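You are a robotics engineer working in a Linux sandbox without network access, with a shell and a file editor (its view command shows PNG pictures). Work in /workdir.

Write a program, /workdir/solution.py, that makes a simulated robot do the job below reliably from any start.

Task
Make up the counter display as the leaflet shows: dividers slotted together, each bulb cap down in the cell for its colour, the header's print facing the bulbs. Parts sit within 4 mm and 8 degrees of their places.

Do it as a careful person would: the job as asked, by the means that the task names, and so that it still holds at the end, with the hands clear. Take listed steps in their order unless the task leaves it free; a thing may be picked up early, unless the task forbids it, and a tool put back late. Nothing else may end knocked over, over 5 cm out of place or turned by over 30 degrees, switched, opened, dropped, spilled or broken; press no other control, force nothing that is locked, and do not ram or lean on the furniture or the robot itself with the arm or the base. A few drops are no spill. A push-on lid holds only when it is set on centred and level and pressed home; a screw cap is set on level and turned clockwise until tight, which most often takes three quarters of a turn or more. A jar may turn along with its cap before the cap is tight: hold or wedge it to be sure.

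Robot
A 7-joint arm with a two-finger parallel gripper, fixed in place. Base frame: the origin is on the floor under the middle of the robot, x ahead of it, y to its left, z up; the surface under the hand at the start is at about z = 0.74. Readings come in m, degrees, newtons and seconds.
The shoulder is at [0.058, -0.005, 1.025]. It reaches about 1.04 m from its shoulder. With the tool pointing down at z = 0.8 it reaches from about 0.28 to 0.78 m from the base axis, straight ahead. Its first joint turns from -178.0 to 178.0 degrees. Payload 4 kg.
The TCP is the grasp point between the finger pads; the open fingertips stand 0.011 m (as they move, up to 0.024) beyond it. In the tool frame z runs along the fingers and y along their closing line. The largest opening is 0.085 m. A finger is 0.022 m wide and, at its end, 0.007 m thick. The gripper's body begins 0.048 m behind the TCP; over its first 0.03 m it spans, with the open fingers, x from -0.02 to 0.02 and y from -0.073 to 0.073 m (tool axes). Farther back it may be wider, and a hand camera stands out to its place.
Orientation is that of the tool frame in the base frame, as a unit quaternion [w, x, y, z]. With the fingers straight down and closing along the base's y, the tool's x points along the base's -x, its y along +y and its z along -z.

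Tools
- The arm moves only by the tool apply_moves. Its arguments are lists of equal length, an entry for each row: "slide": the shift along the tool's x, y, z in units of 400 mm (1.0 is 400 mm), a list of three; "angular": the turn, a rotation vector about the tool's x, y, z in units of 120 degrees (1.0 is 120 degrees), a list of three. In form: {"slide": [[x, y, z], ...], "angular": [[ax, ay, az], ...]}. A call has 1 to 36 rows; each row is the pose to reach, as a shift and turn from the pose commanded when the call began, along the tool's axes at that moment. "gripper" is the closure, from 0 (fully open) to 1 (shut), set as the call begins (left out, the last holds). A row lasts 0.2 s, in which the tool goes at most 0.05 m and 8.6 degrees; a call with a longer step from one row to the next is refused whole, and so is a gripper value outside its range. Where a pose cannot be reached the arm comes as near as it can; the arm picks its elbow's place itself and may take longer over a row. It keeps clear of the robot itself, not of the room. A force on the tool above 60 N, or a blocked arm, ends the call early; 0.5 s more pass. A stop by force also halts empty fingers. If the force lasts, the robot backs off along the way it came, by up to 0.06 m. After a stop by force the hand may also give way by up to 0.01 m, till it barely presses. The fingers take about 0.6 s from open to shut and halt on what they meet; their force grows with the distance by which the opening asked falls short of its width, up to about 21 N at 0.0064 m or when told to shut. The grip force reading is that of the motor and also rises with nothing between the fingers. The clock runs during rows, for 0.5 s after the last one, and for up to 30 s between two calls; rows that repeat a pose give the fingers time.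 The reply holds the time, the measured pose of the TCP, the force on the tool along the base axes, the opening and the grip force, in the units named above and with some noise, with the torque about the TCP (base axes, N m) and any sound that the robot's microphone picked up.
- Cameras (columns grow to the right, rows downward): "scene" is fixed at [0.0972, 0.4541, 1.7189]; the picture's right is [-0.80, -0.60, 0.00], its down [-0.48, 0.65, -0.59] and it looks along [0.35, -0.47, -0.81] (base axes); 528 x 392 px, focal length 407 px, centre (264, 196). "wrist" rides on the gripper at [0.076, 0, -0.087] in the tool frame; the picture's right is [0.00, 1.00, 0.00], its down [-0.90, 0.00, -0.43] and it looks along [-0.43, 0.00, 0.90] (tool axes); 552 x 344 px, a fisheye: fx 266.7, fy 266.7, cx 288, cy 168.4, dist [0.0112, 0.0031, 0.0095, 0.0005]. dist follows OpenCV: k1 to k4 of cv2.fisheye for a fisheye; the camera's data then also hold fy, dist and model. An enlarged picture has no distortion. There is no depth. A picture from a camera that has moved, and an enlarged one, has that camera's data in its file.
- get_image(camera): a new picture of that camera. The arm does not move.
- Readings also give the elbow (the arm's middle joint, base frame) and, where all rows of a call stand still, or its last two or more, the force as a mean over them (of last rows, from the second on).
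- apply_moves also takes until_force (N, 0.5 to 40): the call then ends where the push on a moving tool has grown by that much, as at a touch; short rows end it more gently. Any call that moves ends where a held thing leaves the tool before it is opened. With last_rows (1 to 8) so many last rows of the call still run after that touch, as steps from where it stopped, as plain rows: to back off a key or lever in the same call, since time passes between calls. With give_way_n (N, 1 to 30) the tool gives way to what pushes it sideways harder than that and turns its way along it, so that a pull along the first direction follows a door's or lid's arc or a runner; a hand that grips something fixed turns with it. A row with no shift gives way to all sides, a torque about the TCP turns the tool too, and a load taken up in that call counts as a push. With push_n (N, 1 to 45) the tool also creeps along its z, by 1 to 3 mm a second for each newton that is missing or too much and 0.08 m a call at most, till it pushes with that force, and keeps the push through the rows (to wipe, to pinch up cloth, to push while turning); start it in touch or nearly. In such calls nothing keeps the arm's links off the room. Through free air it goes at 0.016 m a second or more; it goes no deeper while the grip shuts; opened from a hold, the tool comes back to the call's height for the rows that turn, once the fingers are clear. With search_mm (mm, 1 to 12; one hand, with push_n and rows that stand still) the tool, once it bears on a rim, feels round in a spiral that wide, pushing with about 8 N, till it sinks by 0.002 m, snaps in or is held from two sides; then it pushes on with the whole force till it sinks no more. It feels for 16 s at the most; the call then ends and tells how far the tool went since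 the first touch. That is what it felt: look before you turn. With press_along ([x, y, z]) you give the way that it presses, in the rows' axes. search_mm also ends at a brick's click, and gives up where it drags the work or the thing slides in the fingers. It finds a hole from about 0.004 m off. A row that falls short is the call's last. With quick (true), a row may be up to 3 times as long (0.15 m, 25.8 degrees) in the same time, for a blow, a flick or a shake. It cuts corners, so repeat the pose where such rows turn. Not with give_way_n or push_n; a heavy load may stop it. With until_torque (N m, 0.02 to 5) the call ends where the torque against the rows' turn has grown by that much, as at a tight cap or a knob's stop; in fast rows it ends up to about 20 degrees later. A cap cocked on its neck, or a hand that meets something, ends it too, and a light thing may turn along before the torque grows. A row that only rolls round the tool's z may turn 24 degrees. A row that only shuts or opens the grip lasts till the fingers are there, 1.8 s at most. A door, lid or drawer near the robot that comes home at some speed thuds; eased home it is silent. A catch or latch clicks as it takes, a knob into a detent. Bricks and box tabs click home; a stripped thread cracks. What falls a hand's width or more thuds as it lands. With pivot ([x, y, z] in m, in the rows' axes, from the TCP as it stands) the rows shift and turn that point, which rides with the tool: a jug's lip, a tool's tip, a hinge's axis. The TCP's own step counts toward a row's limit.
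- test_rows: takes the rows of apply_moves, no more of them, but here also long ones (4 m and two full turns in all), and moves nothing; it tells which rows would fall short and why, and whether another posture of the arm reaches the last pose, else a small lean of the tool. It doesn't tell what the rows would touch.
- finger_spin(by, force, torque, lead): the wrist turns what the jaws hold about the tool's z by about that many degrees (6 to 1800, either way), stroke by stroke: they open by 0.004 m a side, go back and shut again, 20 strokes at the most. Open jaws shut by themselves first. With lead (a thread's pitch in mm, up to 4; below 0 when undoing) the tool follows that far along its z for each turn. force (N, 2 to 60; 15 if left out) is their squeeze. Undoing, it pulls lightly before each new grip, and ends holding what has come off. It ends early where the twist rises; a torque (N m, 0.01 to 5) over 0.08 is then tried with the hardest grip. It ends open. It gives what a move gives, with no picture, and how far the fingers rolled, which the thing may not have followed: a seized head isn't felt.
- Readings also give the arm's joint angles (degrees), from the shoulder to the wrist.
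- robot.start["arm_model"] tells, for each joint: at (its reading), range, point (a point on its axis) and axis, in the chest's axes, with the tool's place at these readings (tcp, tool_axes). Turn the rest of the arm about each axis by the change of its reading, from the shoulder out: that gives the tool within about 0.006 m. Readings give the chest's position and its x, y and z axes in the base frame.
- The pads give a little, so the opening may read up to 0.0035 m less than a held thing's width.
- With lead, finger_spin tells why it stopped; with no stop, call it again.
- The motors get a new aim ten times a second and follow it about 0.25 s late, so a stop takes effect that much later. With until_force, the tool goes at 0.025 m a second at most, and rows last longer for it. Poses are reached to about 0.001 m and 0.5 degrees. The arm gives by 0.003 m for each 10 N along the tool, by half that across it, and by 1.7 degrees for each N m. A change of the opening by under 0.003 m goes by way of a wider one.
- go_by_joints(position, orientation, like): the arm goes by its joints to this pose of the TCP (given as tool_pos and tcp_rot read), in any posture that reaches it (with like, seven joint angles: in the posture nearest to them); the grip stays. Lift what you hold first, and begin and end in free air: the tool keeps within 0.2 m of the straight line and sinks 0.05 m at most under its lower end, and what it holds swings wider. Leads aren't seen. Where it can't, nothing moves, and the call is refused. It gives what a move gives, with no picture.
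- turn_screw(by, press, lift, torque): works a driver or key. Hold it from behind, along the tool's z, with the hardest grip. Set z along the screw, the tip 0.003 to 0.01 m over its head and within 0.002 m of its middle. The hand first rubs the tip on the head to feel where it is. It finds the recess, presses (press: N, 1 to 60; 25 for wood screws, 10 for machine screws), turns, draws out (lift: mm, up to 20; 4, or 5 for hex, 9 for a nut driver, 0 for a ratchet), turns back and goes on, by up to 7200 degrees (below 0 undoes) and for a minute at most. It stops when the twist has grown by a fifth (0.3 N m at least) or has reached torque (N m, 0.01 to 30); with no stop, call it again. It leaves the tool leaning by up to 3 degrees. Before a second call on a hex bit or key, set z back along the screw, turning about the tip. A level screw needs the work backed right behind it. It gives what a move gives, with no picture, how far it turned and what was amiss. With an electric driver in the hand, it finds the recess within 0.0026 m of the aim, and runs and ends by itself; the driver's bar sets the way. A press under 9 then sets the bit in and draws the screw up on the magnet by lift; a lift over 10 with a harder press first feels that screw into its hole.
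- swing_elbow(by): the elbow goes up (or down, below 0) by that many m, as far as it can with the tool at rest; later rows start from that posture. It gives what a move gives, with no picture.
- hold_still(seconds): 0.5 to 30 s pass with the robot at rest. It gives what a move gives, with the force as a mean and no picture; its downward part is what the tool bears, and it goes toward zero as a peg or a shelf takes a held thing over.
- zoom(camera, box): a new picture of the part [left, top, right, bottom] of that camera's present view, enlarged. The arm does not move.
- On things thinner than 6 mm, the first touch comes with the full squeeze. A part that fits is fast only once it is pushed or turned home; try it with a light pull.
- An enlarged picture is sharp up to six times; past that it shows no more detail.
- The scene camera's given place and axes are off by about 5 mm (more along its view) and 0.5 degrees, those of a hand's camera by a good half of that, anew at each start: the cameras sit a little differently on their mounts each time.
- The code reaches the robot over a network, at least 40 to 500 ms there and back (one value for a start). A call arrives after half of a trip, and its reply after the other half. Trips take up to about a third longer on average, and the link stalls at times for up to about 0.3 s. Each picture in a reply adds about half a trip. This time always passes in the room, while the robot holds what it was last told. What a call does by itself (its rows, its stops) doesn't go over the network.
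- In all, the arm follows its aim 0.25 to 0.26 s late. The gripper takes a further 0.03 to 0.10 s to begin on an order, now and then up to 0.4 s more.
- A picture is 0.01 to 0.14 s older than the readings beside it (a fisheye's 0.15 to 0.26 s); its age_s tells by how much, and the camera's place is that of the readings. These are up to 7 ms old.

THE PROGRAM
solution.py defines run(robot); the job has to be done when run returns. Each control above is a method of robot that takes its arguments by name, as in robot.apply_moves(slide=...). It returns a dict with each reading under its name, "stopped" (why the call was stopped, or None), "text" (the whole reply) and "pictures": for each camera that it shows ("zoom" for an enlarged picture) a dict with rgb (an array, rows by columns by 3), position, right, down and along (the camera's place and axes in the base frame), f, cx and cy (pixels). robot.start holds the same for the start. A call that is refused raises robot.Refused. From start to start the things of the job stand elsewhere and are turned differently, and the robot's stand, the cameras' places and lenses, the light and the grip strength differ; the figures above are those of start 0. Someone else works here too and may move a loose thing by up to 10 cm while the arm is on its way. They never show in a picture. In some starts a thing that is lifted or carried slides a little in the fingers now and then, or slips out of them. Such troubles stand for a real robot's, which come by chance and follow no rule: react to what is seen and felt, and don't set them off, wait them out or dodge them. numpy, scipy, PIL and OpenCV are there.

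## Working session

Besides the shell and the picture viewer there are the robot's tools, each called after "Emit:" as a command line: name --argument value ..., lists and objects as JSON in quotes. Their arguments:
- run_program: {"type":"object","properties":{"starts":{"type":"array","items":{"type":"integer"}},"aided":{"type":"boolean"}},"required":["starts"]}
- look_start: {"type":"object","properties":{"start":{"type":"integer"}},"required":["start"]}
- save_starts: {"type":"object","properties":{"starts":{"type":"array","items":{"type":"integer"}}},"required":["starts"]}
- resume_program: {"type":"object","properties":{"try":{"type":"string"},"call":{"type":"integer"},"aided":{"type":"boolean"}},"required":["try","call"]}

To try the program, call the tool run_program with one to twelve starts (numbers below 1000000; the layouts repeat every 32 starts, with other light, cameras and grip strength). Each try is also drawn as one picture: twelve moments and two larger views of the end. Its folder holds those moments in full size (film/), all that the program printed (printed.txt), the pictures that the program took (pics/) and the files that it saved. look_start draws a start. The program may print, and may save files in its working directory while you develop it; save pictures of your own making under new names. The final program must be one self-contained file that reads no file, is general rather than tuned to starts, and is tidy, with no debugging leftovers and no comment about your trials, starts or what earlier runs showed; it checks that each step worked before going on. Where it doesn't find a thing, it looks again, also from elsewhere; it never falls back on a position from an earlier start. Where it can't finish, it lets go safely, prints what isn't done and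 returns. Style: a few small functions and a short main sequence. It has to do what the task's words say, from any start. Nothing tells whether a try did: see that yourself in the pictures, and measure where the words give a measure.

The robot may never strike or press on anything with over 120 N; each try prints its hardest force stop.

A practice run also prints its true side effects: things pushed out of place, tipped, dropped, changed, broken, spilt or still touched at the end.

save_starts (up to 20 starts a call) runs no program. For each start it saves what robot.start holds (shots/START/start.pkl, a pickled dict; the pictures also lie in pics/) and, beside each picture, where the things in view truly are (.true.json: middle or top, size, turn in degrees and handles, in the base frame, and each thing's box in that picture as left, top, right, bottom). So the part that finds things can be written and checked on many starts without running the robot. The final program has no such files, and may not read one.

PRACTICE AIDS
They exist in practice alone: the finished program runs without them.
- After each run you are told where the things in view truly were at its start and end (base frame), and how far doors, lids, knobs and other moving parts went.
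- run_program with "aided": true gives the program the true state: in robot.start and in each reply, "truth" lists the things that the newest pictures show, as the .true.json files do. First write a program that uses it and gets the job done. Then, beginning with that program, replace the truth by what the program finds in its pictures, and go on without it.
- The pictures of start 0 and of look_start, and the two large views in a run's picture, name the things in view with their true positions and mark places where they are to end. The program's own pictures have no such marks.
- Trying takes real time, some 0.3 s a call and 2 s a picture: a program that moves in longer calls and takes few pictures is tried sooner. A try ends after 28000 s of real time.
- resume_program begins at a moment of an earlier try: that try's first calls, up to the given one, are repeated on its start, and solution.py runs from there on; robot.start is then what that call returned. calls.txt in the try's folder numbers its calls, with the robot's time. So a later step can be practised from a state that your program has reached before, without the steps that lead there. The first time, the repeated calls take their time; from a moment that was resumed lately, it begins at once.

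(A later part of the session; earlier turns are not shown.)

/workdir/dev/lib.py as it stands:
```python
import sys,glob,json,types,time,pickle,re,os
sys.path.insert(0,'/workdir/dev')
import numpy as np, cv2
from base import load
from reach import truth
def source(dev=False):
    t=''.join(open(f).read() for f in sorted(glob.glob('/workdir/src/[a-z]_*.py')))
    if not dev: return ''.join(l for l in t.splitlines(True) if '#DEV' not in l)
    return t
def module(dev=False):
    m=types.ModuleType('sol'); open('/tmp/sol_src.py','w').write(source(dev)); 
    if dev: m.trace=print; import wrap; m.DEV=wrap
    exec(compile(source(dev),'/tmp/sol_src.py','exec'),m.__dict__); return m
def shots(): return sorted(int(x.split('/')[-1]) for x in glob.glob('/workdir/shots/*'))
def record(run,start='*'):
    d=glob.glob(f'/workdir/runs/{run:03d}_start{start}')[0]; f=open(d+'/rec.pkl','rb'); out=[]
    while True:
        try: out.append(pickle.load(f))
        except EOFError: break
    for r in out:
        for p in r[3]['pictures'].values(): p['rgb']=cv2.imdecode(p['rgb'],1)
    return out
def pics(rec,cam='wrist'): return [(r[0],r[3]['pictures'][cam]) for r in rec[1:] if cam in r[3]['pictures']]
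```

```bash
cd /workdir && cat src/d_find.py src/e_job.py src/f_put.py
```

```text
# ---------------------------------------------------------------- finding things

TRAY_HOLES = np.concatenate([strokes((cell + ring(HOLE_RADIUS / np.cos(np.pi / 12), 12) + FLOOR * UP)[::-1], 1)
                             for cell in CELLS])
TRAY_RIM = strokes(box(-TRAY_SIDE, TRAY_SIDE, TRAY_FRONT, TRAY_BACK, RIM), 24)
TRAY_RIM[48:72, :, 2] = BACK_RIM
END_BLUR = 0.001  # how much shorter a card looks at each end, for its cut corners
LIMB = 0.7  # pixels by which a globe's shaded rim makes it look smaller
NECK, CAP, BESIDE_CAP = (np.array([(0, y, -z) for y in across for z in down]) / 1000 for across, down in (
    (range(-9, 10, 3), (24, 26)), (range(-12, 13, 2), range(31, 44, 2)), ((-16, 16), range(25, 50, 2))))


def search_tray(view, centre, half, yaws, step, filled=0):
    """Finds the tray by its outline and, while no cell is filled, by its holes."""
    face, around, outline = (box(-x, x, -y, y) for x, y in ((0.124, 0.093), (0.145, 0.114), (0.131, 0.1)))
    holes = (view.pale(), FLOOR, face, [face], [cell + ring(HOLE_RADIUS, 12) for cell in CELLS])
    layers = [(1 - view.table() if filled else view.pale(), RIM, around, [outline], [])]
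    return search(view, layers + ([] if filled else [holes, holes]), centre, half, yaws, step)


def search_rack(view, slots, centre, half, yaws, step):
    """Finds the rack by the dividers that are still in the given slots."""
    strips = [box(-CARD_SIZE[RACK_SLOTS[y]][0] / 2, CARD_SIZE[RACK_SLOTS[y]][0] / 2, y - 0.004, y + 0.004)
              for y in slots]
    extent = box(-0.14, 0.14, min(slots) - 0.025, max(slots) + 0.025)
    return search(view, [(view.tan(), RACK_FOOT + 0.022, extent, strips, [])], centre, half, yaws, step)


def print_share(view, rack):
    """How much of the header's face is blue, if the rack stands so."""
    face = np.stack(np.meshgrid(np.arange(-0.1, 0.1, 0.01), max(RACK_SLOTS), RACK_FOOT + np.arange(0.03, 0.13, 0.01)), -1)
    return sample(view.tinted(225, 20, 0.3, 0.08), view.pixels(placed(rack, face[0]))).mean()


def search_header(view, centre, yaws):
    """Finds the rack by the header's white top edge."""
    y = max(RACK_SLOTS)
    edge = (view.pale(), RACK_FOOT + CARD_SIZE["header"][2], box(-0.135, 0.135, -0.008, 0.008),
            [box(-0.122, 0.122, -0.001, 0.001)], [])
    return [(score, pose @ shift(y=-y)) for score, pose in search(view, [edge], centre, 0.13, yaws, 0.0015)]


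def search_strip(view, kind, centre, half, yaws):
    """Finds a divider that lies on its face, on the table or higher up. Returns (contrast, pose of its middle)."""
    x, _, y = np.divide(CARD_SIZE[kind], 2)
    found = [(score, shift(z=z) @ pose) for z in TABLE + np.array([0.002, 0.018, 0.034, 0.05]) for score, pose in search(
        view, [(view.tan(), z, box(-x - 0.02, x + 0.02, -y - 0.005, y + 0.005), [box(-x, x, -y, y)], [])],
        centre, half, yaws, 0.002)]
    return max(found, key=lambda entry: entry[0], default=(0, None))


def fit_tray(views, tray, mount, filled=0, slack=0.0, reaches=(6, 3, 2)):
    """Refines the tray's pose and, given slack, the camera's mount. The pose is None unless the holes and
    each wall's rim were found where the pictures should show them."""
    outline = np.r_[TRAY_RIM, TRAY_HOLES[12 * filled:]] if filled < len(CELLS) else TRAY_RIM[TRAY_RIM[:, 0, 2] == RIM]

    def model(x):
        return [view.remount(mount + x[3:]).pixels(placed(tray @ standing(*x[:3]), outline)) for view in views]

    spread = np.r_[0.01, 0.01, 5, np.repeat([0.004, 0.4], 3) * slack]
    x, found = fit([view.pale() * view.uncovered() for view in views], model, spread, reaches)
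    shown = np.array([np.isfinite(sample(view.uncovered(), marks)).all(1) & view.shows(marks[:, 0])
                      for view, marks in zip(views, model(x))])
    parts = zip(*(np.split(flags, [24, 48, 72, 96], 1) for flags in (found.reshape(shown.shape), shown)))
    parts = [(hits[seen].sum(), seen.sum()) for hits, seen in parts]
    trace('   tray fit', x[:3], [(int(a), int(b)) for a, b in parts]) #DEV
    sure = sum(hits for hits, _ in parts) > 30 and all(hits > 0.4 * seen - 3 for hits, seen in parts)
    return tray @ standing(*x[:3]) if sure else None, mount + x[3:]


def fit_card(view, kind, card, spread=(0.01, 3)):
    """Refines a card's place across its length, and its yaw, by its top edge; None if the edge is not there."""
    length, thickness, _ = CARD_SIZE[kind]
    sides = strokes(box(-length / 2, length / 2, -thickness / 2, thickness / 2), 40).reshape(4, 40, 2, 3)
    across = placed(inv(card), view.origin)[1]
    outline = np.concatenate([sides[i] for i, sign in ((0, -1), (2, 1)) if kind == "header" or sign * across < 0.012])
    x, found = fit([view.card_tone(kind)], lambda x: [view.pixels(placed(card @ standing(0, *x), outline))],
                   np.array(spread), (12, 5, 2))
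    shown = view.shows(view.pixels(placed(card @ standing(0, *x), outline[:, 0])), 2, FINGER_ROW - 5)
    trace('   card fit', x, found.sum(), shown.sum()) #DEV
    return card @ standing(0, *x) if found.sum() > max(8, 0.5 * shown.sum()) else None


def fit_ends(view, kind, card):
    """Refines a card's place along its length by where its edge stops; None if neither end stands out."""
    length, _, height = CARD_SIZE[kind]
    image, offsets, found = view.card_tone(kind), np.arange(-0.045, 0.045, 0.00025), []
    for sign in (1, -1):
        beyond = sign * placed(inv(card), view.origin)[0] > length / 2
        line = np.outer(length / 2 + offsets, sign * X) - (height - CHAMFER if beyond else CHAMFER) * UP
        pixels = view.pixels(placed(card, line))
        shown = view.shows(pixels, 2, FINGER_ROW - 2)
        if shown.sum() < 60 or (beyond and kind == "header"):
            continue
        tones, places = sample(image, pixels[None, shown])[0], offsets[shown]
        inside, outside = np.median(tones[:30]), 0.0
        for _ in range(2):
            excess = np.minimum(tones, inside) - (inside + outside) / 2
            end = places[np.cumsum(np.minimum(excess, 2 * excess)).argmax()]
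            outside = np.interp(end + 0.003, places, tones)
        trace('   end', sign, beyond, round(end * 1000, 1), inside, outside) #DEV
        if inside > 0.1 and outside < 0.4 * inside and places[20] < end < places[-1] - 0.003:
            found.append(sign * (end + END_BLUR))
    return card @ shift(np.mean(found)) if found and np.ptp(found) < 0.005 else None


def fit_strip(view, kind, strip):
    """Refines a lying divider's pose and turns it so that y points to its top edge; None if it is not there."""
    length, _, height = CARD_SIZE[kind]
    image, outline = view.card_tone(kind), strokes(box(-length / 2, length / 2, -height / 2, height / 2), 24)

    def model(x):
        return [view.pixels(placed(strip @ shift(*x[:3]) @ turn((0, *x[3:5])), outline * (1, 1 + x[5], 1)))]

    x, found = fit([image], model, np.array([0.01, 0.01, 0.02, 3, 3, 0.04]), (12, 5, 2))
    strip = strip @ shift(*x[:3]) @ turn((0, *x[3:5]))
    near_notch = np.stack(np.meshgrid(np.arange(-0.007, 0.0071, 0.0005), np.arange(0.003, 0.0101, 0.001), 0), -1)[:, :, 0]
    dips = [sum(np.ptp(sample(image, view.pixels(placed(strip, near_notch * (1, side, 1) + notch * X))).mean(0))
                for notch in NOTCHES[kind]) for side in (1, -1)]
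    trace('   strip fit', x, found.reshape(4, -1).mean(1), dips) #DEV
    if found.mean() < 0.55 or abs(x[5]) > 0.2:
        return None
    return strip if (dips[0] > dips[1]) == (kind == "long divider") else strip @ turn(UP, 180)


def read_plan(view):
    """The colours of the leaflet's plan, row by row from the back, and the leaflet's pose; None if not seen."""
    colours, spots = [], []
    for colour, hue in HUES.items():
        mask = view.tinted(*hue, 0.35, 0.3).astype(np.uint8)
        _, _, stats, centres = cv2.connectedComponentsWithStats(mask, connectivity=4)
        for (_, _, width, height, area), centre in zip(stats[1:], centres[1:]):
            if 20 < area < 900 and area > 0.55 * width * height:
                colours.append(colour)
                spots.append(centre)
    spots = np.reshape(spots, (-1, 2))
    plan = placed(shift(z=PLAN_HEIGHT) @ turn(X, 90 - LEAFLET_LEAN), np.array(CELLS) / CELL * PLAN_PITCH)
    for left, right in itertools.permutations(view.at_height(spots, plan[0, 2]), 2):
        leaflet = standing(*(left + right)[:2] / 2, bearing(right - left)) @ shift(y=-plan[0, 1])
        if abs(norm(right - left) - 3 * PLAN_PITCH) < 0.005 and placed(inv(leaflet), SHOULDER)[1] < 0:
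            expected = view.pixels(placed(leaflet, plan))
            misses = norm(expected[:, None] - spots, axis=-1)
            reading = [colours[i] for i in misses.argmin(1)]
            if misses.min(1).max() < 0.22 * norm(expected[1] - expected[0]):
                return reading, leaflet
    return None


def fit_globe(view, colour, centre, spread=(0.01, 0.01, 0.03)):
    """Refines a globe's place by its outline. Also tells which share of the outline was found."""
    def model(x):
        sight = centre + x - view.origin
        right = unit(np.cross(view.axes[1], sight))
        radius = GLOBE - LIMB * norm(sight) / view.picture["f"]
        circle = strokes(ring(radius, 48), 1) @ np.array([right, np.cross(right, unit(sight)), sight])
        return [view.pixels(view.origin + circle + sight * np.sqrt(1 - (GLOBE / norm(sight)) ** 2))]

    size = GLOBE / norm(centre - view.origin) * view.picture["f"]
    x, found = fit([view.rgb @ np.float32(CONTRASTS[colour])], model, np.array(spread), (size / 2.5, size / 6, 2))
    return centre + x, found.mean()


def spot_bulbs(view):
    """The bulbs that a picture from the hand shows, as (colour, middle of the globe)."""
    step, bulbs = 0.003, []
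    for colour, hue in HUES.items():
        plan, places = view.from_above(view.tinted(*hue), view.origin, 0.45, TABLE + 0.04, step)
        inner, outer = (cv2.GaussianBlur(plan, (0, 0), sigma / step) for sigma in (0.013, 0.035))
        score = inner - outer
        for place in places[(score > 0.2) & (score == cv2.dilate(score, np.ones((11, 11))))]:
            centre, found = fit_globe(view, colour, place)
            if found > 0.6 and 0.01 < centre[2] - TABLE < 0.085 and all(norm(centre - c) > GLOBE for _, c in bulbs):
                bulbs.append((colour, centre))
    return bulbs


def find_cap(view, colour, centre, tilt):
    """The pose that fits best for a bulb with this tilt, and how well its neck, its cap and the table
    beside the cap show past the globe."""
    poses = np.array([shift(*centre) @ turn(UP, heading) @ turn(Y, -tilt) for heading in range(360)])
    shares = []
    for image, part in ((view.tinted(*HUES[colour]), NECK), (1 - view.table(), CAP), (view.table(), BESIDE_CAP)):
        points = np.array([placed(pose, part) for pose in poses])
        shown = norm(np.cross(unit(points - view.origin), centre - view.origin), axis=-1) > GLOBE + 0.001
        shares.append((sample(image, view.pixels(points)) * shown).sum(1) / np.maximum(shown.sum(1), 10))
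    best = np.sum(shares, 0).argmax()
    return poses[best], np.array(shares)[:, best]


def fit_bulb(view, colour, centre):
    """A bulb's pose and tilt from a close look. It lies, leans, or stands on the table or in the stock's pad."""
    centre, _ = fit_globe(view, colour, centre)
    pixel = view.pixels(centre)
    if centre[2] < TABLE + GLOBE + 0.008:
        return find_cap(view, colour, view.at_height(pixel, TABLE + GLOBE), LYING)[0], LYING
    on_table = sample(view.table(), view.pixels(centre * [1, 1, 0] + FLOOR * UP + ring(0.028, 36))[None]).mean() > 0.05
    for tilt in (LYING, LEANING):
        pose, (neck, cap, beside) = find_cap(view, colour, centre, tilt)
        trace('   cap', tilt, round(centre[2], 4), on_table, neck.round(2), cap.round(2), beside.round(2)) #DEV
        if neck > 0.5 or (on_table and cap + beside > 1.8):
            return shift(z=0.003) @ pose, LEANING
    feet = [TABLE] if on_table else [SEAT, FLOOR]
    return shift(*view.at_height(pixel, STEM + min(feet, key=lambda z: abs(z + STEM - centre[2])))), 0


def globe_miss(view, colour, centre):
    """How far a globe is from where it is expected, across the line of sight; None if it is not there."""
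    seen, found = fit_globe(view, colour, centre, (0.005, 0.005, 0.005))
    sight = unit(seen - view.origin)
    trace('   globe', found) #DEV
    return view.origin + sight * (sight @ (centre - view.origin)) - centre if found > 0.35 else None


# ---------------------------------------------------------------- what is known of the bench

class Bench:
    """Where the things stand, as last seen."""

    def __init__(self, arm):
        self.arm = arm
        self.tray = self.rack = self.leaflet = self.plan = None
        self.slots, self.loose, self.seated, self.filled = list(RACK_SLOTS), [], [], 0

    def card(self, slot):
        return self.rack @ shift(0, slot, RACK_FOOT + CARD_SIZE[RACK_SLOTS[slot]][2])

    def bulbs(self, colour):
        """The loose bulbs of a colour, the handiest first. Those printed on the leaflet do not count."""
        centres = [centre for c, centre in self.loose if c == colour and norm(centre - SHOULDER) < 0.9
                   and clearance(centre[None], self.arm.keep_off) > 0]
        return sorted(centres, key=lambda centre: norm((centre - self.tray[:3, 3])[:2]) - 20 * centre[2])

    def forget(self, centre):
        self.loose = [entry for entry in self.loose if norm((entry[1] - centre)[:2]) > 1.2 * GLOBE]

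    def obstacles(self, but=None, walls=True, margin=0.005):
        """What the hand must keep off, each with a margin, but for the card of the given slot."""
        solids = [solid(shift(z=TABLE), (-2, -2, -1), (2, 2, 0.4 * margin)), *self.arm.keep_off]
        solids += [card_solid(RACK_SLOTS[slot], self.card(slot), margin) for slot in self.slots if slot != but]
        solids += [solid(shift(*centre), (0, 0, -STEM), (0, 0, 0), GLOBE + 0.004) for _, centre in self.loose]
        solids += [(self.tray @ pose, half, rounding) for pose, half, rounding in self.seated]
        if walls:
            solids += [solid(self.tray, (x0, y0, 0), (x1, y1, top), 0.6 * margin) for x0, x1, y0, y1, top in TRAY_PARTS]
        return solids

    def note_bulbs(self, view):
        """Updates the loose bulbs: those that the view shows, and those that it should show but does not."""
        seen, kept = spot_bulbs(view), []
        for colour, centre in self.loose:
            pixel, sight = view.pixels(centre), unit(centre - view.origin)
            again = any(colour == c and norm(np.cross(sight, other - view.origin)) < GLOBE for c, other in seen)
            gone = view.shows(pixel, 5) and sample(view.table(), pixel[None, None])[0, 0] > 0.5
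            if not again and not gone:
                kept.append((colour, centre))
        self.loose = kept + [(colour, at_rest(view, centre)) for colour, centre in seen]
        for cell in CELLS[:self.filled]:
            self.forget(placed(self.tray, cell))


def card_solid(kind, card, margin):
    length, thickness, height = CARD_SIZE[kind]
    return solid(card, (-length / 2, -thickness / 2, -height), (length / 2, thickness / 2, 0), margin)


def at_rest(view, centre):
    """Moves a globe along its line of sight to the height of a standing or a lying bulb, if it is near that."""
    z = min(TABLE + STEM, TABLE + GLOBE, key=lambda z: abs(z - centre[2]))
    return view.at_height(view.pixels(centre), z) if abs(z - centre[2]) < 0.02 else centre


def crowding(points, solids):
    """A cost for coming too near the obstacles."""
    gap = clearance(points, solids)
    return np.inf if gap < -0.004 else 8000 * max(0.0, 0.002 - gap)


def look_at(arm, target, distance, angle=None, slant=0):
    """A picture of the target from above; unless told otherwise, the wrist turns as little as it can."""
    arm.travel(viewpoint(target, distance, np.clip(arm.joints[6] + 180, 30, 330) if angle is None else angle, slant))
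    return arm.look()


def look_along(arm, pose, distance):
    """A picture from above in which the pose's x axis runs from side to side."""
    angle = (bearing(pose[:3, 0]) - bearing(pose[:3, 3] - SHOULDER) - 90) % 180
    angles = [a for a in (angle, angle + 180) if 20 < a < 340]
    return look_at(arm, pose[:3, 3], distance, min(angles, key=lambda a: abs(a - arm.joints[6] - 180)))


def survey(bench):
    """Finds the rack and the tray, and from the tray's look how the hand's camera sits on its mount."""
    arm, scene = bench.arm, View(bench.arm.robot.start["pictures"]["scene"])
    bench.rack = search_rack(scene, bench.slots[:-1], (0.35, 0.15), 0.7, np.arange(0, 360, 4), 0.004)[0][1]
    guesses = [pose for _, pose in search_tray(scene, (0.35, 0.15), 0.6, np.arange(0, 180, 4), 0.004)[:2]]
    for guess in sorted(guesses, key=lambda pose: norm((pose - bench.rack)[:2, 3])):
        view = look_at(arm, placed(guess, FLOOR * UP), 0.33)
        for _, pose in search_tray(view, guess[:2, 3], 0.15, np.arange(0, 180, 3), 0.003):
            for flip in (0, 180):
                bench.tray, _ = fit_tray([view], pose @ turn(UP, flip), arm.mount, slack=1.0)
                if bench.tray is not None and calibrate(bench):
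                    return
    raise Unfinished("the tray was not found")


def find_rack(bench):
    """Finds the full rack by its dividers, and which way round it stands by the header's print."""
    for distance, angle in ((0.38, None), (0.42, 90), (0.42, 270)):
        view = look_at(bench.arm, placed(bench.rack, RACK_FOOT * UP), distance, angle)
        for score, rack in search_rack(view, bench.slots[:-1], bench.rack[:2, 3], 0.18, np.arange(0, 360, 2), 0.003):
            bench.rack = max(rack, rack @ turn(UP, 180), key=lambda rack: print_share(view, rack))
            trace('RACK', score, print_share(view, bench.rack), bench.rack[:2, 3], bearing(bench.rack[:, 0])) #DEV
            if score > 0.3 and print_share(view, bench.rack) > 0.25:
                return
            break
    raise Unfinished("the rack was not found")


def calibrate(bench):
    arm, middle = bench.arm, placed(bench.tray, FLOOR * UP)
    aside = turn(UP, bearing(middle - SHOULDER))[:3, 1]
    shots = [(315, 0.30, 0.0, 18), (225, 0.26, 0.06, 0), (135, 0.28, -0.06, -10), (45, 0.30, 0.0, 18)]
    views = [look_at(arm, middle + off * aside, distance, angle, slant)
             for angle, distance, off, slant in (shots if arm.joints[6] > 0 else shots[::-1])]
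    tray, mount = fit_tray(views, bench.tray, arm.mount, slack=1.0, reaches=(9, 4, 2, 2))
    if tray is not None:
        bench.tray, arm.mount = tray, mount
        trace('TRAY', tray[:2, 3], bearing(tray[:, 0]), mount) #DEV
        for view in views:
            bench.note_bulbs(view)
    return tray is not None


def find_tray(bench):
    """Looks for the tray from above, around where it last stood."""
    yaws = bearing(bench.tray[:, 0]) + np.arange(-45, 46, 2)
    for distance, angle in ((0.36, None), (0.42, 90), (0.42, 270)):
        view = look_at(bench.arm, placed(bench.tray, FLOOR * UP), distance, angle)
        for _, guess in search_tray(view, bench.tray[:2, 3], 0.14, yaws, 0.003, bench.filled):
            tray, _ = fit_tray([view], guess, bench.arm.mount, bench.filled, reaches=(9, 4, 2))
            if tray is not None:
                bench.tray = tray
                return
    raise Unfinished("the tray was not found again")


def read_leaflet(bench):
    """Reads the plan of colours, looking beyond the tray in one direction after another."""
    offset = placed(bench.tray, FLOOR * UP) - SHOULDER
    for azimuth, slant in itertools.product((-12, -28, 5, 25), (25, 15)):
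        target = SHOULDER + placed(turn(UP, azimuth), offset + 0.2 * unit(offset * [1, 1, 0]))
        found = read_plan(look_at(bench.arm, target, 0.38 - slant / 800, 25 if bench.arm.joints[6] < 0 else 335, slant))
        if found:
            bench.plan, leaflet = found
            face = leaflet @ shift(z=PLAN_HEIGHT) @ turn(X, -LEAFLET_LEAN)
            bench.arm.keep_off = [solid(face, (-0.342, 0, -0.045), (0.078, 0.15, 0.257), 0.008)]
            trace('PLAN', ''.join(c[0] for c in bench.plan)) #DEV
            return
    raise Unfinished("the leaflet's plan was not found")


def find_bulbs(bench, colour):
    """Looks over the table, first on the side away from the rack, until a bulb of the colour is known."""
    start = bearing(bench.tray[:3, 3] - SHOULDER)
    way = np.sign(wrap(start - bearing(bench.rack[:3, 3] - SHOULDER)))
    for radius, azimuth in itertools.product((0.52, 0.36, 0.66), (35, 65, 10, 90, -20, -50)):
        if bench.bulbs(colour):
            return bench.bulbs(colour)
        target = SHOULDER + placed(turn(UP, start + way * azimuth), (radius, 0, TABLE + STEM - SHOULDER[2]))
        if clearance(target[None], bench.arm.keep_off) > 0.05:
            bench.note_bulbs(look_at(bench.arm, target, 0.36, 90 if bench.arm.joints[6] < 0 else 270))
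        trace('BULBS', [(c[0], p.round(3).tolist()) for c, p in bench.loose]) #DEV
    raise Unfinished(f"no {colour} bulb was found")


# ---------------------------------------------------------------- putting a thing into the tray

EASY_REACH = 0.48


def aim(bench, seat, held, outline, measure):
    """Carries the thing in the hand over its seat in the tray's frame and looks at both. held is its pose in
    the tool frame, and is returned as refined by measure(view, pose)."""
    arm = bench.arm
    for _ in range(3):
        arm.load = placed(held, outline)
        arm.travel(shift(z=HOVER - placed(seat, outline)[:, 2].min()) @ bench.tray @ seat @ inv(held))
        view = arm.look()
        tray, seen = fit_tray([view], bench.tray, arm.mount, bench.filled)[0], measure(view, view.tool @ held)
        trace('   held', None if seen is None else (inv(held) @ inv(view.tool) @ seen)[:3, 3], 'tray', None if tray is None else (inv(bench.tray) @ tray)[:2, 3]) #DEV
        DEV.held(view.tool, held, seen) #DEV
        if tray is not None:
            bench.tray = tray
            return held if seen is None else inv(view.tool) @ seen
        find_tray(bench)
    return held


def put(bench, seat, held, outline, entry, measure):
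    """Lowers the thing in the hand to its seat; entry is how far above it the thing may first touch.
    True once it is down, with the hand still shut."""
    arm = bench.arm
    for width in (4, 5, 7, 9):
        held = aim(bench, seat, held, outline, measure)
        down = bench.tray @ seat @ inv(held)
        if arm.feel(shift(z=entry + 0.004) @ down):
            arm.trim(shift(z=entry + 0.004) @ down)
            arm.feel(shift(z=-entry - 0.008) @ arm.pose, 5.0, 0.003)
        trace('   short of seat', arm.measured[2, 3] - down[2, 3]) #DEV
        if 0.005 < arm.measured[2, 3] - down[2, 3] < entry:
            arm.grope(width)
        if arm.measured[2, 3] - down[2, 3] < 0.005:
            return True
        arm.line(shift(z=0.015) @ arm.pose)
    return False


def put_aside(arm):
    """Lowers the thing in the hand onto a free part of the table that is easy to reach, and lets go."""
    carried, step = shift(*-arm.pose[:3, 3]) @ arm.pose, 0.005
    azimuth = bearing(arm.pose[:3, 3] - SHOULDER)
    target = SHOULDER + placed(turn(UP, azimuth), (EASY_REACH, 0, TABLE - SHOULDER[2]))
    view = look_at(arm, target, 0.4)
    bare, places = view.from_above(view.table(), target, 0.3, TABLE, step)
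    room = step * cv2.distanceTransform(np.pad(bare > 0.5, 1).astype(np.uint8), cv2.DIST_L2, 5)[1:-1, 1:-1]
    merit = np.minimum(room, 0.1) - 0.4 * np.abs(norm((places - SHOULDER)[..., :2], axis=-1) - EASY_REACH)
    spot = places.reshape(-1, 3)[merit.argmax()]
    pose = turn(UP, bearing(spot - SHOULDER) - azimuth) @ carried
    trace('NOTE put aside at', spot, room.ravel()[merit.argmax()]) #DEV
    arm.travel(shift(*spot + (0.07 - placed(pose, arm.load)[:, 2].min()) * UP) @ pose)
    arm.feel(shift(*spot + 0.025 * UP) @ pose, 6.0)
    let_go(arm, arm.opening + 0.015)


def let_go(arm, width):
    """Opens a little and draws the fingers out."""
    arm.load = arm.load[:0]
    arm.grip(width)
    arm.line(shift(z=0.02) @ arm.pose @ shift(z=-0.03))
```

```bash
cd /workdir && cat src/g_cards.py src/h_bulbs.py src/i_seat.py src/z_main.py
```

```text
# ---------------------------------------------------------------- dividers and header

CARD_GAP = 0.019
# How a card is pinched: the grip's depth, the depth of the line that the hand leans about, its leans, its opening.
PINCHES = {"header": (0.014, 0.007, range(-18, 19, 3), CARD_GAP), "standing": (0.011, 0.016, range(-30, 31, 3), CARD_GAP),
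           "lying": (0.011, 0.026, (-50, -45), 0.031)}
ASTRIDE = shift(0, 0.009, -0.018)  # from the pinch to where the fingers have both edges of a lying divider between them
GRIP_OFFSETS = {"long divider": np.arange(-0.091, 0.1, 0.013), "short divider": (-0.062, -0.014, 0, 0.014, 0.062),
                "header": np.arange(-0.108, 0.11, 0.012)}


def card_outline(kind):
    length, _, height = CARD_SIZE[kind]
    return strokes(box(-length / 2, length / 2, -height, 0), 8)[:, 0] @ turn(X, 90)[:3, :3].T


def plan_card_grip(bench, slot, card, seat, pinch):
    """Chooses how to hold a card: (tool in the card's frame, the hand's lean across the card, its seat), or None.
    The lean keeps the hand off the header or brings the card within reach; the card follows it once lifted."""
    kind, (depth, hinge, rolls, opening) = RACK_SLOTS[slot], PINCHES[pinch]
    length, _, height = CARD_SIZE[kind]
    at_card, at_tray = bench.obstacles(slot), bench.obstacles(slot, walls=False)
    wide, narrow = hand_outline(opening), hand_outline(CARD_GAP)
    outline, rise = card_outline(kind), HOVER - seat[2, 3] + height

    def poses(offset, side, pitch, roll, flip):
        grip = shift(offset, 0, -depth) @ turn(Y, pitch) @ turn(UP, side) @ DOWN @ shift(z=-tips(0))
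        return grip, shift(z=-hinge) @ turn(X, roll) @ shift(z=hinge), seat @ turn(UP, flip)

    def costs(offset, side, pitch, roll, flip):
        yield 60 * abs(offset) + 0.7 * abs(pitch) + 0.6 * abs(roll)
        yield 500 * abs(offset) if kind == "header" else sight(offset, side, pitch)
        yield placing(offset, side, pitch, flip)
        grip, lean, place = poses(offset, side, pitch, roll, flip)
        pick = card @ lean @ (ASTRIDE if pinch == "lying" else shift()) @ grip
        yield max(strain(pick), strain(pick @ shift(z=-0.045)), strain(shift(z=0.03) @ pick))
        yield abs(twist(pick) - twist(bench.tray @ place @ grip)) / 60
        yield crowding(np.r_[placed(pick, wide), placed(pick @ shift(z=-0.045), wide),
                             placed(shift(z=0.03) @ card @ lean, outline)], at_card)

    @functools.cache
    def sight(offset, side, pitch):
        grip = poses(offset, side, pitch, 0, 0)[0]
        end = max(placed(inv(grip), [length / 2 * X, -length / 2 * X]), key=lambda point: point[0])
        slant = np.degrees(np.arctan2(CAMERA[0] - end[0], end[2] - CAMERA[2]))
        return 0.3 * abs(slant - 3) if -6 < slant < 25 else 25

    @functools.cache
    def placing(offset, side, pitch, flip):
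        grip, _, place = poses(offset, side, pitch, 0, flip)
        down = bench.tray @ place @ grip
        return max(strain(down), strain(shift(z=rise) @ down)) + crowding(placed(down, narrow), at_tray)

    best = cheapest(itertools.product(GRIP_OFFSETS[kind], (0, 180), range(-35, 36, 5), rolls,
                                      (0,) if kind == "header" else (0, 180)), costs)
    return best and poses(*best)


def find_header_end(bench, slot):
    """Looks closely at one end of the header, as neither shows once the hand is over its middle."""
    card = bench.card(slot)
    for target in sorted(placed(card, [0.087 * X, -0.087 * X]), key=lambda point: -norm(point - bench.tray[:3, 3])):
        view = look_at(bench.arm, target, 0.17)
        seen = fit_card(view, "header", card)
        seen = seen if seen is None else fit_ends(view, "header", seen)
        DEV.card(seen, "header") #DEV
        if seen is not None:
            bench.rack = seen @ inv(card) @ bench.rack
            return True
    return False


def find_card(bench, slot):
    """Looks for the rack from above, by the cards that are still in it."""
    header, yaws = RACK_SLOTS[slot] == "header", bearing(bench.rack[:, 0]) + np.arange(-40, 41, 2)
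    if header and find_header_end(bench, slot):
        return True
    ahead = placed(bench.card(slot), -0.03 * header * Y)
    for distance, angle in ((0.28, None), (0.36, 90), (0.36, 270)):
        view = look_at(bench.arm, ahead, distance, angle)
        found = (search_header(view, ahead[:2], yaws) if header
                 else search_rack(view, bench.slots[:-1], bench.rack[:2, 3], 0.14, yaws, 0.002))
        trace('   rack', [round(float(s), 2) for s, _ in found], found and apart(found[0][1], bench.rack)) #DEV
        if found and found[0][0] > 0.25:
            bench.rack = found[0][1]
            if not header or find_header_end(bench, slot):
                return True
    return False


def lift_card(arm, kind, pose, held):
    """Pinches a card at the tool's pose and lifts it; held is the card's pose in the tool frame. True if it came."""
    opening = arm.opening
    if arm.feel(pose) and 0.0012 < arm.grip(0) < 0.009:
        arm.load = placed(held, card_outline(kind))
        if arm.line(shift(z=0.03) @ arm.pose, 0.008):
            return True
    let_go(arm, opening)
    return False


def take_card(bench, slot, seat):
    """Lifts the card out of the rack. Returns its seat and its pose in the tool frame, or None."""
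    arm, kind = bench.arm, RACK_SLOTS[slot]
    if not find_card(bench, slot):
        return None
    plan = plan_card_grip(bench, slot, bench.card(slot), seat, "header" if kind == "header" else "standing")
    if plan is None:
        raise Unfinished(f"a {kind} is out of reach")
    grip, lean, place = plan
    arm.travel(bench.card(slot) @ lean @ grip @ shift(z=-0.045), CARD_GAP)
    view = arm.look()
    card = fit_card(view, kind, bench.card(slot))
    if card is None or apart(card, bench.card(slot)) > 0.007:
        return None
    seen = None if kind == "header" else fit_ends(view, kind, card)
    card = card if seen is None else seen
    DEV.card(card, kind) #DEV
    bench.rack = card @ inv(bench.card(slot)) @ bench.rack
    return (place, inv(grip)) if lift_card(arm, kind, card @ lean @ grip, inv(grip)) else None


# ---------------------------------------------------------------- bulbs

BULB_GAP, BULB_DEPTH = 0.064, 0.008
ANY_YAW, ACROSS = range(0, 360, 15), (0, 15, 165, 180, 195, 345)
BULB_OUTLINE = np.r_[ring(GLOBE, 8), ring(CAP_RADIUS, 4) - STEM * UP]


def plan_bulb_grip(bench, view, bulb, cell, yaws):
    """Chooses how to hold a bulb: (tool in the bulb's frame, its seat), or None. The hand is pitched to reach
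    far, and to take a lying bulb so that it can be turned upright."""
    at_bulb, at_tray = bench.obstacles(), bench.obstacles(walls=False)
    wide, narrow, now = hand_outline(BULB_GAP), hand_outline(2 * GLOBE + 0.005), bench.arm.joints[6] + 180
    cluttered = 1 - view.table()

    def poses(yaw, pitch, corner):
        grip = turn(UP, yaw) @ turn(Y, pitch) @ DOWN @ shift(z=BULB_DEPTH - tips(2 * GLOBE))
        return grip, shift(*cell + (SEAT + STEM) * UP) @ turn(UP, corner - yaw)

    def costs(yaw, pitch, corner):
        yield pitch ** 2 / 60
        grip, seat = poses(yaw, pitch, corner)
        pick, down = bulb @ grip, bench.tray @ seat @ grip
        yield 110 * (1 + pick[2, 2])
        yield max(strain(pick), strain(pick @ shift(z=-0.06)), strain(shift(z=0.03) @ pick))
        yield max(strain(down), strain(shift(z=HOVER - SEAT) @ down))
        yield (abs(twist(pick) - now) + abs(twist(pick) - twist(down))) / 30
        hand = placed(pick, wide)
        yield crowding(hand, at_bulb)
        yield crowding(placed(shift(z=0.005) @ down, narrow), at_tray)
        low = hand[hand[:, 2] < FLOOR + 0.003]
        yield 2 * sample(cluttered, view.pixels(low)[None]).sum() if len(low) else 0

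    best = cheapest(itertools.product(yaws, range(-56, 57, 4), (45, 135, 225, 315)), costs)
    return best and poses(*best)


def measure_bulb(view, colour, bulb):
    """Finds how far a held bulb has sunk in the fingers."""
    miss, sight = globe_miss(view, colour, bulb[:3, 3]), unit(bulb[:3, 3] - view.origin)
    return None if miss is None else shift(z=miss[2] / (1.1 - sight[2] ** 2)) @ bulb


def lift_bulb(arm, colour, bulb, grip, doubt):
    """Grips and lifts a bulb that must be within doubt of its pose. Returns its pose in the tool frame, or None."""
    arm.travel(bulb @ grip @ shift(z=-0.06), BULB_GAP)
    miss = globe_miss(arm.look(), colour, bulb[:3, 3])
    DEV.bulb(bulb, miss) #DEV
    if miss is None or norm(miss) > doubt:
        return None
    bulb = shift(*0.6 * miss[:2]) @ bulb
    if arm.feel(bulb @ grip) and 0.038 < arm.grip(0) < 0.05:
        held = inv(arm.measured) @ bulb
        arm.load = placed(held, BULB_OUTLINE)
        if arm.line(shift(z=0.03) @ arm.pose, 0.012):
            return held
    let_go(arm, BULB_GAP)
    return None


def seat_bulb(bench, colour, seat, held):
    """Puts the bulb in the hand into its cell. True if it stays there once it is let go."""
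    arm = bench.arm
    if not put(bench, seat, held, BULB_OUTLINE, FLOOR - SEAT, lambda view, bulb: measure_bulb(view, colour, bulb)):
        put_aside(arm)
        return False
    centre = placed(arm.measured, held[:3, 3]) * [1, 1, 0] + (SEAT + STEM) * UP
    let_go(arm, 2 * GLOBE + 0.005)
    miss = globe_miss(arm.look(), colour, centre)
    trace('   seated miss', None if miss is None else (miss * 1000).round(1)) #DEV
    return miss is not None and norm(miss) < 0.0035


def bring_bulb(bench, colour, centre, cell):
    """One try at bringing the bulb last seen at the centre to the cell. A bulb that cannot be turned upright
    from where it rests is first laid somewhere better. False if the hand has not touched it."""
    view = look_at(bench.arm, centre, 0.22)
    bench.forget(centre)
    bench.note_bulbs(view)
    near = [other for other in bench.bulbs(colour) if norm((other - centre)[:2]) < 0.04]
    if not near:
        return False
    bulb, tilt = fit_bulb(view, colour, near[0])
    bench.forget(bulb[:3, 3])
    direct = tilt != LEANING and plan_bulb_grip(bench, view, bulb, cell, ACROSS if tilt else ANY_YAW)
    if not direct:
        bulb = shift(*bulb[:3, 3]) @ turn(UP, bearing(bulb[:3, 0]))
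    plan = direct or plan_bulb_grip(bench, view, bulb, cell, ACROSS)
    held = plan and lift_bulb(bench.arm, colour, bulb, plan[0], 0.003 if direct else 0.008)
    if held is None:
        bench.loose.append((colour, bulb[:3, 3]))
        return False
    if not direct:
        put_aside(bench.arm)
    elif seat_bulb(bench, colour, plan[1], held):
        bench.seated.append(solid(plan[1], (0, 0, -STEM), (0, 0, 0), GLOBE))
        bench.filled += 1
    return True


def set_bulb(bench, colour):
    """Fills the next cell with a bulb of the colour."""
    arm, index, misses = bench.arm, bench.filled, 0
    for _ in range(10):
        known = find_bulbs(bench, colour)
        try:
            handled = bring_bulb(bench, colour, known[misses // 2 % len(known)], CELLS[index])
        except Slipped:
            trace('NOTE bulb slipped') #DEV
            handled = True
            let_go(arm, BULB_GAP)
        if bench.filled > index:
            return
        misses = 0 if handled else misses + 1
        if handled:
            bench.note_bulbs(look_at(arm, arm.pose[:3, 3] * [1, 1, 0] + (TABLE + GLOBE) * UP, 0.3))
    raise Unfinished(f"a {colour} bulb could not be put into its cell")


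# ---------------------------------------------------------------- seating the cards

def stands_seated(bench, kind, seat):
    """Looks from the side, where a raised end shows as a shift of the divider's top edge."""
    card = bench.tray @ seat
    target = min(placed(card, [0.13 * Y, -0.13 * Y]), key=lambda point: abs(norm(point - SHOULDER) - 0.5))
    view = look_at(bench.arm, target, 0.19)
    tray, _ = fit_tray([view], bench.tray, bench.arm.mount)
    card = card if tray is None else tray @ seat
    seen = fit_card(view, kind, card)
    ends = np.outer((-0.5, 0.5), CARD_SIZE[kind][0] * X)
    trace('   seated ends', None if seen is None else (placed(inv(card) @ seen, ends)[:, 1] * 1000).round(1)) #DEV
    return seen is not None and np.abs(placed(inv(card) @ seen, ends)[:, 1]).max() < 0.004


def seat_divider(bench, kind, seat, held):
    """Puts the divider in the hand into the tray, and lifts it again if it is not down at both ends."""
    arm, entry = bench.arm, RIM - FLOOR if kind == "long divider" else CARD_SIZE[kind][2]
    for _ in range(3):
        if not put(bench, seat, held, card_outline(kind), entry, lambda view, card: fit_ends(view, kind, card)):
            break
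        released = arm.measured
        let_go(arm, 0.013)
        if stands_seated(bench, kind, seat):
            return
        trace('NOTE divider not seated') #DEV
        arm.travel(released @ shift(z=-0.045), CARD_GAP)
        if not lift_card(arm, kind, released, held):
            raise Slipped
    raise Unfinished(f"a {kind} would not go in")


def seat_header(bench, seat, held):
    """Lowers the header before the tray's back wall, leans it on the wall and eases it down into the slot.
    Where a corner bears on the slot's end, the torque tells which way to go."""
    arm = bench.arm
    aim(bench, seat, held, card_outline("header"), lambda view, card: None)
    down, (along, back) = bench.tray @ seat @ inv(held), bench.tray[:3, :2].T
    before = shift(*(BACK_RIM - SEAT - 0.006) * UP - 0.005 * back) @ down
    if arm.feel(before, 2.0):
        arm.trim(before)
    arm.line(shift(*0.009 * back) @ arm.pose, 0.003)
    rest = arm.torque @ back
    for _ in range(60):
        if arm.measured[2, 3] - down[2, 3] < 0.02:
            arm.feel(shift(z=-0.024) @ arm.pose)
            break
        arm.follow([shift(z=-0.002) @ arm.pose] * 2)
        torque = arm.torque @ back - rest
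        trace('   header at', ((arm.measured - down)[:3, 3] @ bench.tray[:3, :3] * 1000).round(1), arm.force, (arm.torque @ bench.tray[:3, :3]).round(2)) #DEV
        if abs(torque) > 0.12:
            lifted = shift(z=0.004) @ arm.pose
            arm.follow([lifted] + [shift(*0.004 * np.sign(torque) * along) @ lifted] * 2)
    trace('   short of seat', arm.measured[2, 3] - down[2, 3]) #DEV
    if arm.measured[2, 3] - down[2, 3] > 0.012:
        raise Unfinished("the header would not go in")
    let_go(arm, 0.013)
    if fit_card(arm.look(), "header", bench.tray @ seat) is None:
        raise Unfinished("the header does not stand in its slot")


def set_card(bench, slot, seat):
    """Takes the card from its slot in the rack to its seat in the tray, and goes after it if it slips."""
    kind = RACK_SLOTS[slot]
    for attempt in range(8):
        try:
            strip = find_stray(bench, slot) if attempt and kind != "header" else None
            taken = take_card(bench, slot, seat) if strip is None else take_stray(bench, slot, strip, seat)
            if taken is None:
                continue
            seat_header(bench, *taken) if kind == "header" else seat_divider(bench, kind, *taken)
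            bench.slots.remove(slot)
            bench.seated.append(card_solid(kind, seat, 0.0))
            return
        except Slipped:
            trace('NOTE card slipped') #DEV
            let_go(bench.arm, CARD_GAP)
    raise Unfinished(f"a {kind} could not be taken")


# ---------------------------------------------------------------- the job

def make_up_display(bench):
    survey(bench)
    read_leaflet(bench)
    find_rack(bench)
    top = FLOOR + CARD_SIZE["long divider"][2]
    for slot, y in ((0.042, CELL / 2), (0.084, -CELL / 2)):
        set_card(bench, slot, shift(0, y, top))
    for slot, x in ((0.0, -CELL), (-0.042, 0), (-0.084, CELL)):
        set_card(bench, slot, shift(x, 0, top) @ turn(UP, 90))
    for colour in bench.plan:
        set_bulb(bench, colour)
    set_card(bench, max(RACK_SLOTS), shift(0, HEADER_SLOT, SEAT + CARD_SIZE["header"][2]))


def run(robot):
    bench = Bench(Arm(robot))
    try:
        make_up_display(bench)
    except (Unfinished, Slipped) as trouble:
        print("Not finished:", trouble)
        if len(bench.arm.load):
            put_aside(bench.arm)
```

```bash
cd /workdir && cat src/h_stray.py; cat build.py; cat dev/x_drop.py; cat lg.sh
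```

```text
# ---------------------------------------------------------------- a divider that has fallen over

EDGE_GAP = 0.031


def measure_strip(arm, kind, guess):
    """The pose of a lying divider from a close look, or None."""
    view = look_along(arm, guess, 0.23)
    score, strip = search_strip(view, kind, guess[:2, 3], 0.03, bearing(guess[:, 0]) + np.arange(-8, 9))
    strip = fit_strip(view, kind, strip) if score > 0.45 else None
    DEV.strip(score, strip, kind) #DEV
    return strip


def find_stray(bench, slot):
    """Looks under the hand, at the rack and at the tray for a divider that lies on its face."""
    arm, kind, looked = bench.arm, RACK_SLOTS[slot], []
    card = bench.card(slot)
    below = shift(*(arm.pose - card)[:2, 3]) @ card
    for place in (below, card, between(card, bench.tray @ shift(z=RIM), 0.5), bench.tray @ shift(z=RIM)):
        if all(norm((place - other)[:2, 3]) > 0.1 for other in looked):
            looked.append(place)
            score, guess = search_strip(look_along(arm, place, 0.34), kind, place[:2, 3], 0.14, np.arange(0, 180, 2))
            trace('   stray', score, guess[:3, 3] if score else '') #DEV
            strip = measure_strip(arm, kind, guess) if score > 0.4 else None
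            if strip is not None:
                return strip
    return None


def on_edge(strip):
    """The pose that a lying divider would have if it were stood up on its bottom edge."""
    height = CARD_SIZE["long divider"][2]
    return strip @ shift(0, -height / 2, height)


def rests(kind):
    """Places in the tray's frame where a divider can lie with room under it: from the front wall to the
    back wall, or across the long dividers."""
    slope = np.degrees(np.arctan2(BACK_RIM - RIM, TRAY_BACK - TRAY_FRONT)) if kind == "long divider" else 0
    offsets = (0.004,) if slope else (-0.008, -0.02)
    return [shift(x, y, (RIM + BACK_RIM) / 2) @ turn(X, slope) @ turn(UP, yaw)
            for x in (0.04, 0.09) for y in offsets for yaw in (90, 270)]


def plan_edge_grip(bench, slot, strip, seat):
    """Chooses how to hold a lying divider between its edges: (tool in its frame, where to lay it), or None.
    Only the fingertips may brush against the next card in the rack."""
    kind, hand, solids = RACK_SLOTS[slot], hand_outline(EDGE_GAP), bench.obstacles(slot)
    (length, _, height), body = CARD_SIZE[kind], hand[hand[:, 2] < tips(EDGE_GAP) - 0.02]
    rack = solid(bench.rack, (-0.075, -0.1, 0), (0.075, 0.14, RACK_TOP), 0.003)
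    places = [rest for rest in rests(kind) if plan_card_grip(bench, slot, on_edge(bench.tray @ rest), seat, "lying")]
    trace('   places', len(places)) #DEV

    def grip(offset, pitch, side):
        room = placed(strip, offset * X)[2] - TABLE - 0.011 * np.sin(np.radians(abs(pitch)))
        return shift(offset, 0, -min(0.013, room)) @ turn(Y, pitch) @ turn(UP, side) @ DOWN @ shift(z=-tips(height))

    def reaching(pose):
        return max(strain(pose), strain(pose @ shift(z=-0.04)), strain(shift(z=0.04) @ pose))

    @functools.cache
    def picking(*choice):
        pick = strip @ grip(*choice)
        cost = reaching(pick) + crowding(placed(pick, hand), [rack] + bench.obstacles(slot, margin=0.0)[1:])
        return cost if cost == np.inf else cost + crowding(
            np.r_[placed(pick, body), placed(pick @ shift(z=-0.03), body)], solids[1:])

    def costs(offset, pitch, side, index):
        yield 100 * abs(offset) + (5 if placed(strip, offset * X)[2] < TABLE + 0.008 else 0.3) * abs(pitch)
        yield picking(offset, pitch, side)
        down = bench.tray @ places[index] @ grip(offset, pitch, side)
        yield reaching(down)
        yield crowding(placed(down, hand), solids)

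    offsets = np.linspace(-1, 1, 17) * (length / 2 - 0.003)
    best = cheapest(itertools.product(offsets, range(-48, 49, 8), (0, 180), range(len(places))), costs)
    return best and (grip(*best[:3]), places[best[3]])


def lay_on_tray(bench, slot, strip, seat):
    """Lifts a lying divider by its edges and lays it across the tray. Returns its pose there, or None.
    One that has flipped round between the pads is let go at a slant, so that it falls flat."""
    arm, (length, _, height) = bench.arm, CARD_SIZE[RACK_SLOTS[slot]]
    plan = plan_edge_grip(bench, slot, strip, seat)
    if plan is None:
        raise Unfinished(f"a fallen {RACK_SLOTS[slot]} is out of reach")
    (grip, rest), outline = plan, strokes(box(-length / 2, length / 2, -height / 2, height / 2), 8)[:, 0]
    arm.travel(strip @ grip @ shift(z=-0.04), EDGE_GAP)
    arm.trim(strip @ grip @ shift(z=-0.04), np.zeros(3))
    if not arm.feel(shift(*(arm.pose - arm.measured)[:2, 3]) @ strip @ grip, 3.0, 0.003):
        trace('NOTE edge grip stopped', (arm.measured - strip @ grip)[:3, 3]) #DEV
    if not 0.0012 < arm.grip(0) < 1.15 * height:
        let_go(arm, EDGE_GAP)
        return None
    held = inv(shift(z=min(0.003, (arm.measured - strip @ grip)[2, 3])) @ grip)
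    arm.load = placed(held, outline)
    arm.line(shift(z=0.035) @ arm.pose, 0.008)
    aim(bench, rest, held, outline, lambda view, strip: None)
    arm.feel(shift(z=-0.004) @ bench.tray @ rest @ inv(held), 3.0)
    if arm.opening < height / 2:
        trace('NOTE flipped') #DEV
        arm.line(shift(z=0.004) @ arm.pose @ held @ turn(X, 30) @ inv(held))
    let_go(arm, EDGE_GAP + 0.004)
    return bench.tray @ rest


def stand_up(arm, card, lean, grip):
    """Squeezes a divider that lies on the tray, with the hand leaning so that its edges slide round, then turns
    it upright. The upper finger keeps still meanwhile, as a stop for the bottom edge."""
    hinge, astride = shift(z=PINCHES["lying"][1]), card @ lean @ ASTRIDE @ grip
    arm.travel(astride @ shift(z=-0.045), EDGE_GAP)
    arm.feel(astride)
    arm.trim(astride, np.zeros(3))
    for width in (0.018, 0.0135, 0.009, 0.005):
        arm.grip(width)
        hand = shift(0, width / 2, ASTRIDE[2, 3]) @ grip
        arm.line(card @ lean @ hand)
    arm.glide([card @ inv(hinge) @ turn(turn_of(lean), share) @ hinge @ hand for share in np.linspace(1, 0, 10)])


def take_stray(bench, slot, strip, seat):
    """Takes a lying divider by way of the tray, where a finger can get under it. Returns as take_card does."""
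    arm, kind = bench.arm, RACK_SLOTS[slot]
    rest = lay_on_tray(bench, slot, strip, seat)
    strip = None if rest is None else measure_strip(arm, kind, rest)
    if strip is None:
        return None
    card = on_edge(rest @ standing(*placed(inv(rest), strip[:3, 3])[:2], bearing((inv(rest) @ strip)[:, 0])))
    plan = plan_card_grip(bench, slot, card, seat, "lying")
    if plan is None:
        return None
    grip, lean, place = plan
    stand_up(arm, card, lean, grip)
    return (place, inv(grip)) if lift_card(arm, kind, card @ grip, inv(grip)) else None
import sys; sys.path.insert(0,'/workdir/dev')
from lib import source
if len(sys.argv)>1 and sys.argv[1]=='final':
    t=source()
else:
    t=source(True)+(open(sys.argv[1]).read() if len(sys.argv)>1 else '')
    t+='''

import sys; sys.path.insert(0,'/workdir/dev')
import wrap as DEV
trace=DEV.trace
_run=run
def run(robot):
    import traceback,time
    t0=time.time()
    try: _run(DEV.Rec(robot))
    except Exception: traceback.print_exc(file=sys.stdout)
    print('calls',DEV.REC.n,'real s',round(time.time()-t0))
'''
compile(t,'solution.py','exec'); open('/workdir/solution.py','w').write(t); print(len(t.splitlines()),'lines')


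_lift_card = lift_card
DROPS = []
def lift_card(arm, kind, pose, held):
    ok = _lift_card(arm, kind, pose, held)
    if ok and DROPS and DROPS[0][0] == BENCH.count:
        _, mode, dy = DROPS.pop(0)
        trace('NOTE test drop', mode, dy)
        card = arm.pose @ held
        if mode == 'rack':
            side = BENCH.rack[:3, 1]
            arm.line(shift(*dy * side) @ arm.pose)
            c = shift(*card[:3, 3] + dy * side); arm.line(shift(z=-0.016) @ c @ turn(BENCH.rack[:3, 0], -3000 * dy) @ inv(c) @ arm.pose)
        elif mode == 'way':
            to = between(card, BENCH.tray @ shift(z=0.9), dy)
            arm.travel(shift(*(to - card)[:2, 3], 0.07) @ arm.pose)
        arm.load = arm.load[:0]
        arm.grip(0.02)
        arm.robot.hold_still(seconds=1.0)
        raise Slipped
    return ok


def run(robot):
    global BENCH
    BENCH = bench = Bench(Arm(robot))
    survey(bench); read_leaflet(bench); find_rack(bench)
    rng = np.random.default_rng(int(abs(bench.tray[0, 3]) * 1e3) // 3 + SEED)
    DROPS[:] = [(i, 'rack', float(rng.choice([-0.005, -0.004, 0.004, 0.005]))) for i in WHICH]
    top = FLOOR + CARD_SIZE["long divider"][2]
    jobs = [(slot, shift(0, y, top)) for slot, y in ((0.042, CELL / 2), (0.084, -CELL / 2))]
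    jobs += [(slot, shift(x, 0, top) @ turn(UP, 90)) for slot, x in ((0.0, -CELL), (-0.042, 0), (-0.084, CELL))]
    try:
        for bench.count, (slot, seat) in enumerate(jobs[:max(WHICH) + 1]):
            set_card(bench, slot, seat)
    except Unfinished as e:
        print('UNFINISHED', e)
    look_at(bench.arm,placed(bench.tray,RIM*UP),0.45); t=DEV.truth('tray')[0]; T=inv(standing(*t['centre'][:2],t['yaw'])@shift(0,-0.0039))
    for h in DEV.truth('divider'): print(h['name'],(placed(T,h['centre'])*1000).round(1),h['tilt'],h['yaw']-t['yaw'])
SEED, WHICH = 0, (0, 1, 2, 3)
#!/bin/bash
# lg.sh run from to : compact log between call numbers
f=runs/$1/log.txt
awk -v a=${2:-0} -v b=${3:-9999} '/^  #/{n=substr($1,2)+0} n>=a&&n<=b' $f | sed -e 's/ j=\[[^]]*\]//' -e 's/apply_moves/mv/' -e "s/get_image {'camera': 'wrist'}.*/img/" -e 's/ T=\[[^]]*\]//' -e "s/'//g" -e 's/until_force/uf/' -e 's/the force on the tool changed by as much as was asked/force/' -e 's/; the commanded pose is now the measured one//' -e 's/np.float64//g' | cut -c1-${4:-200}
```

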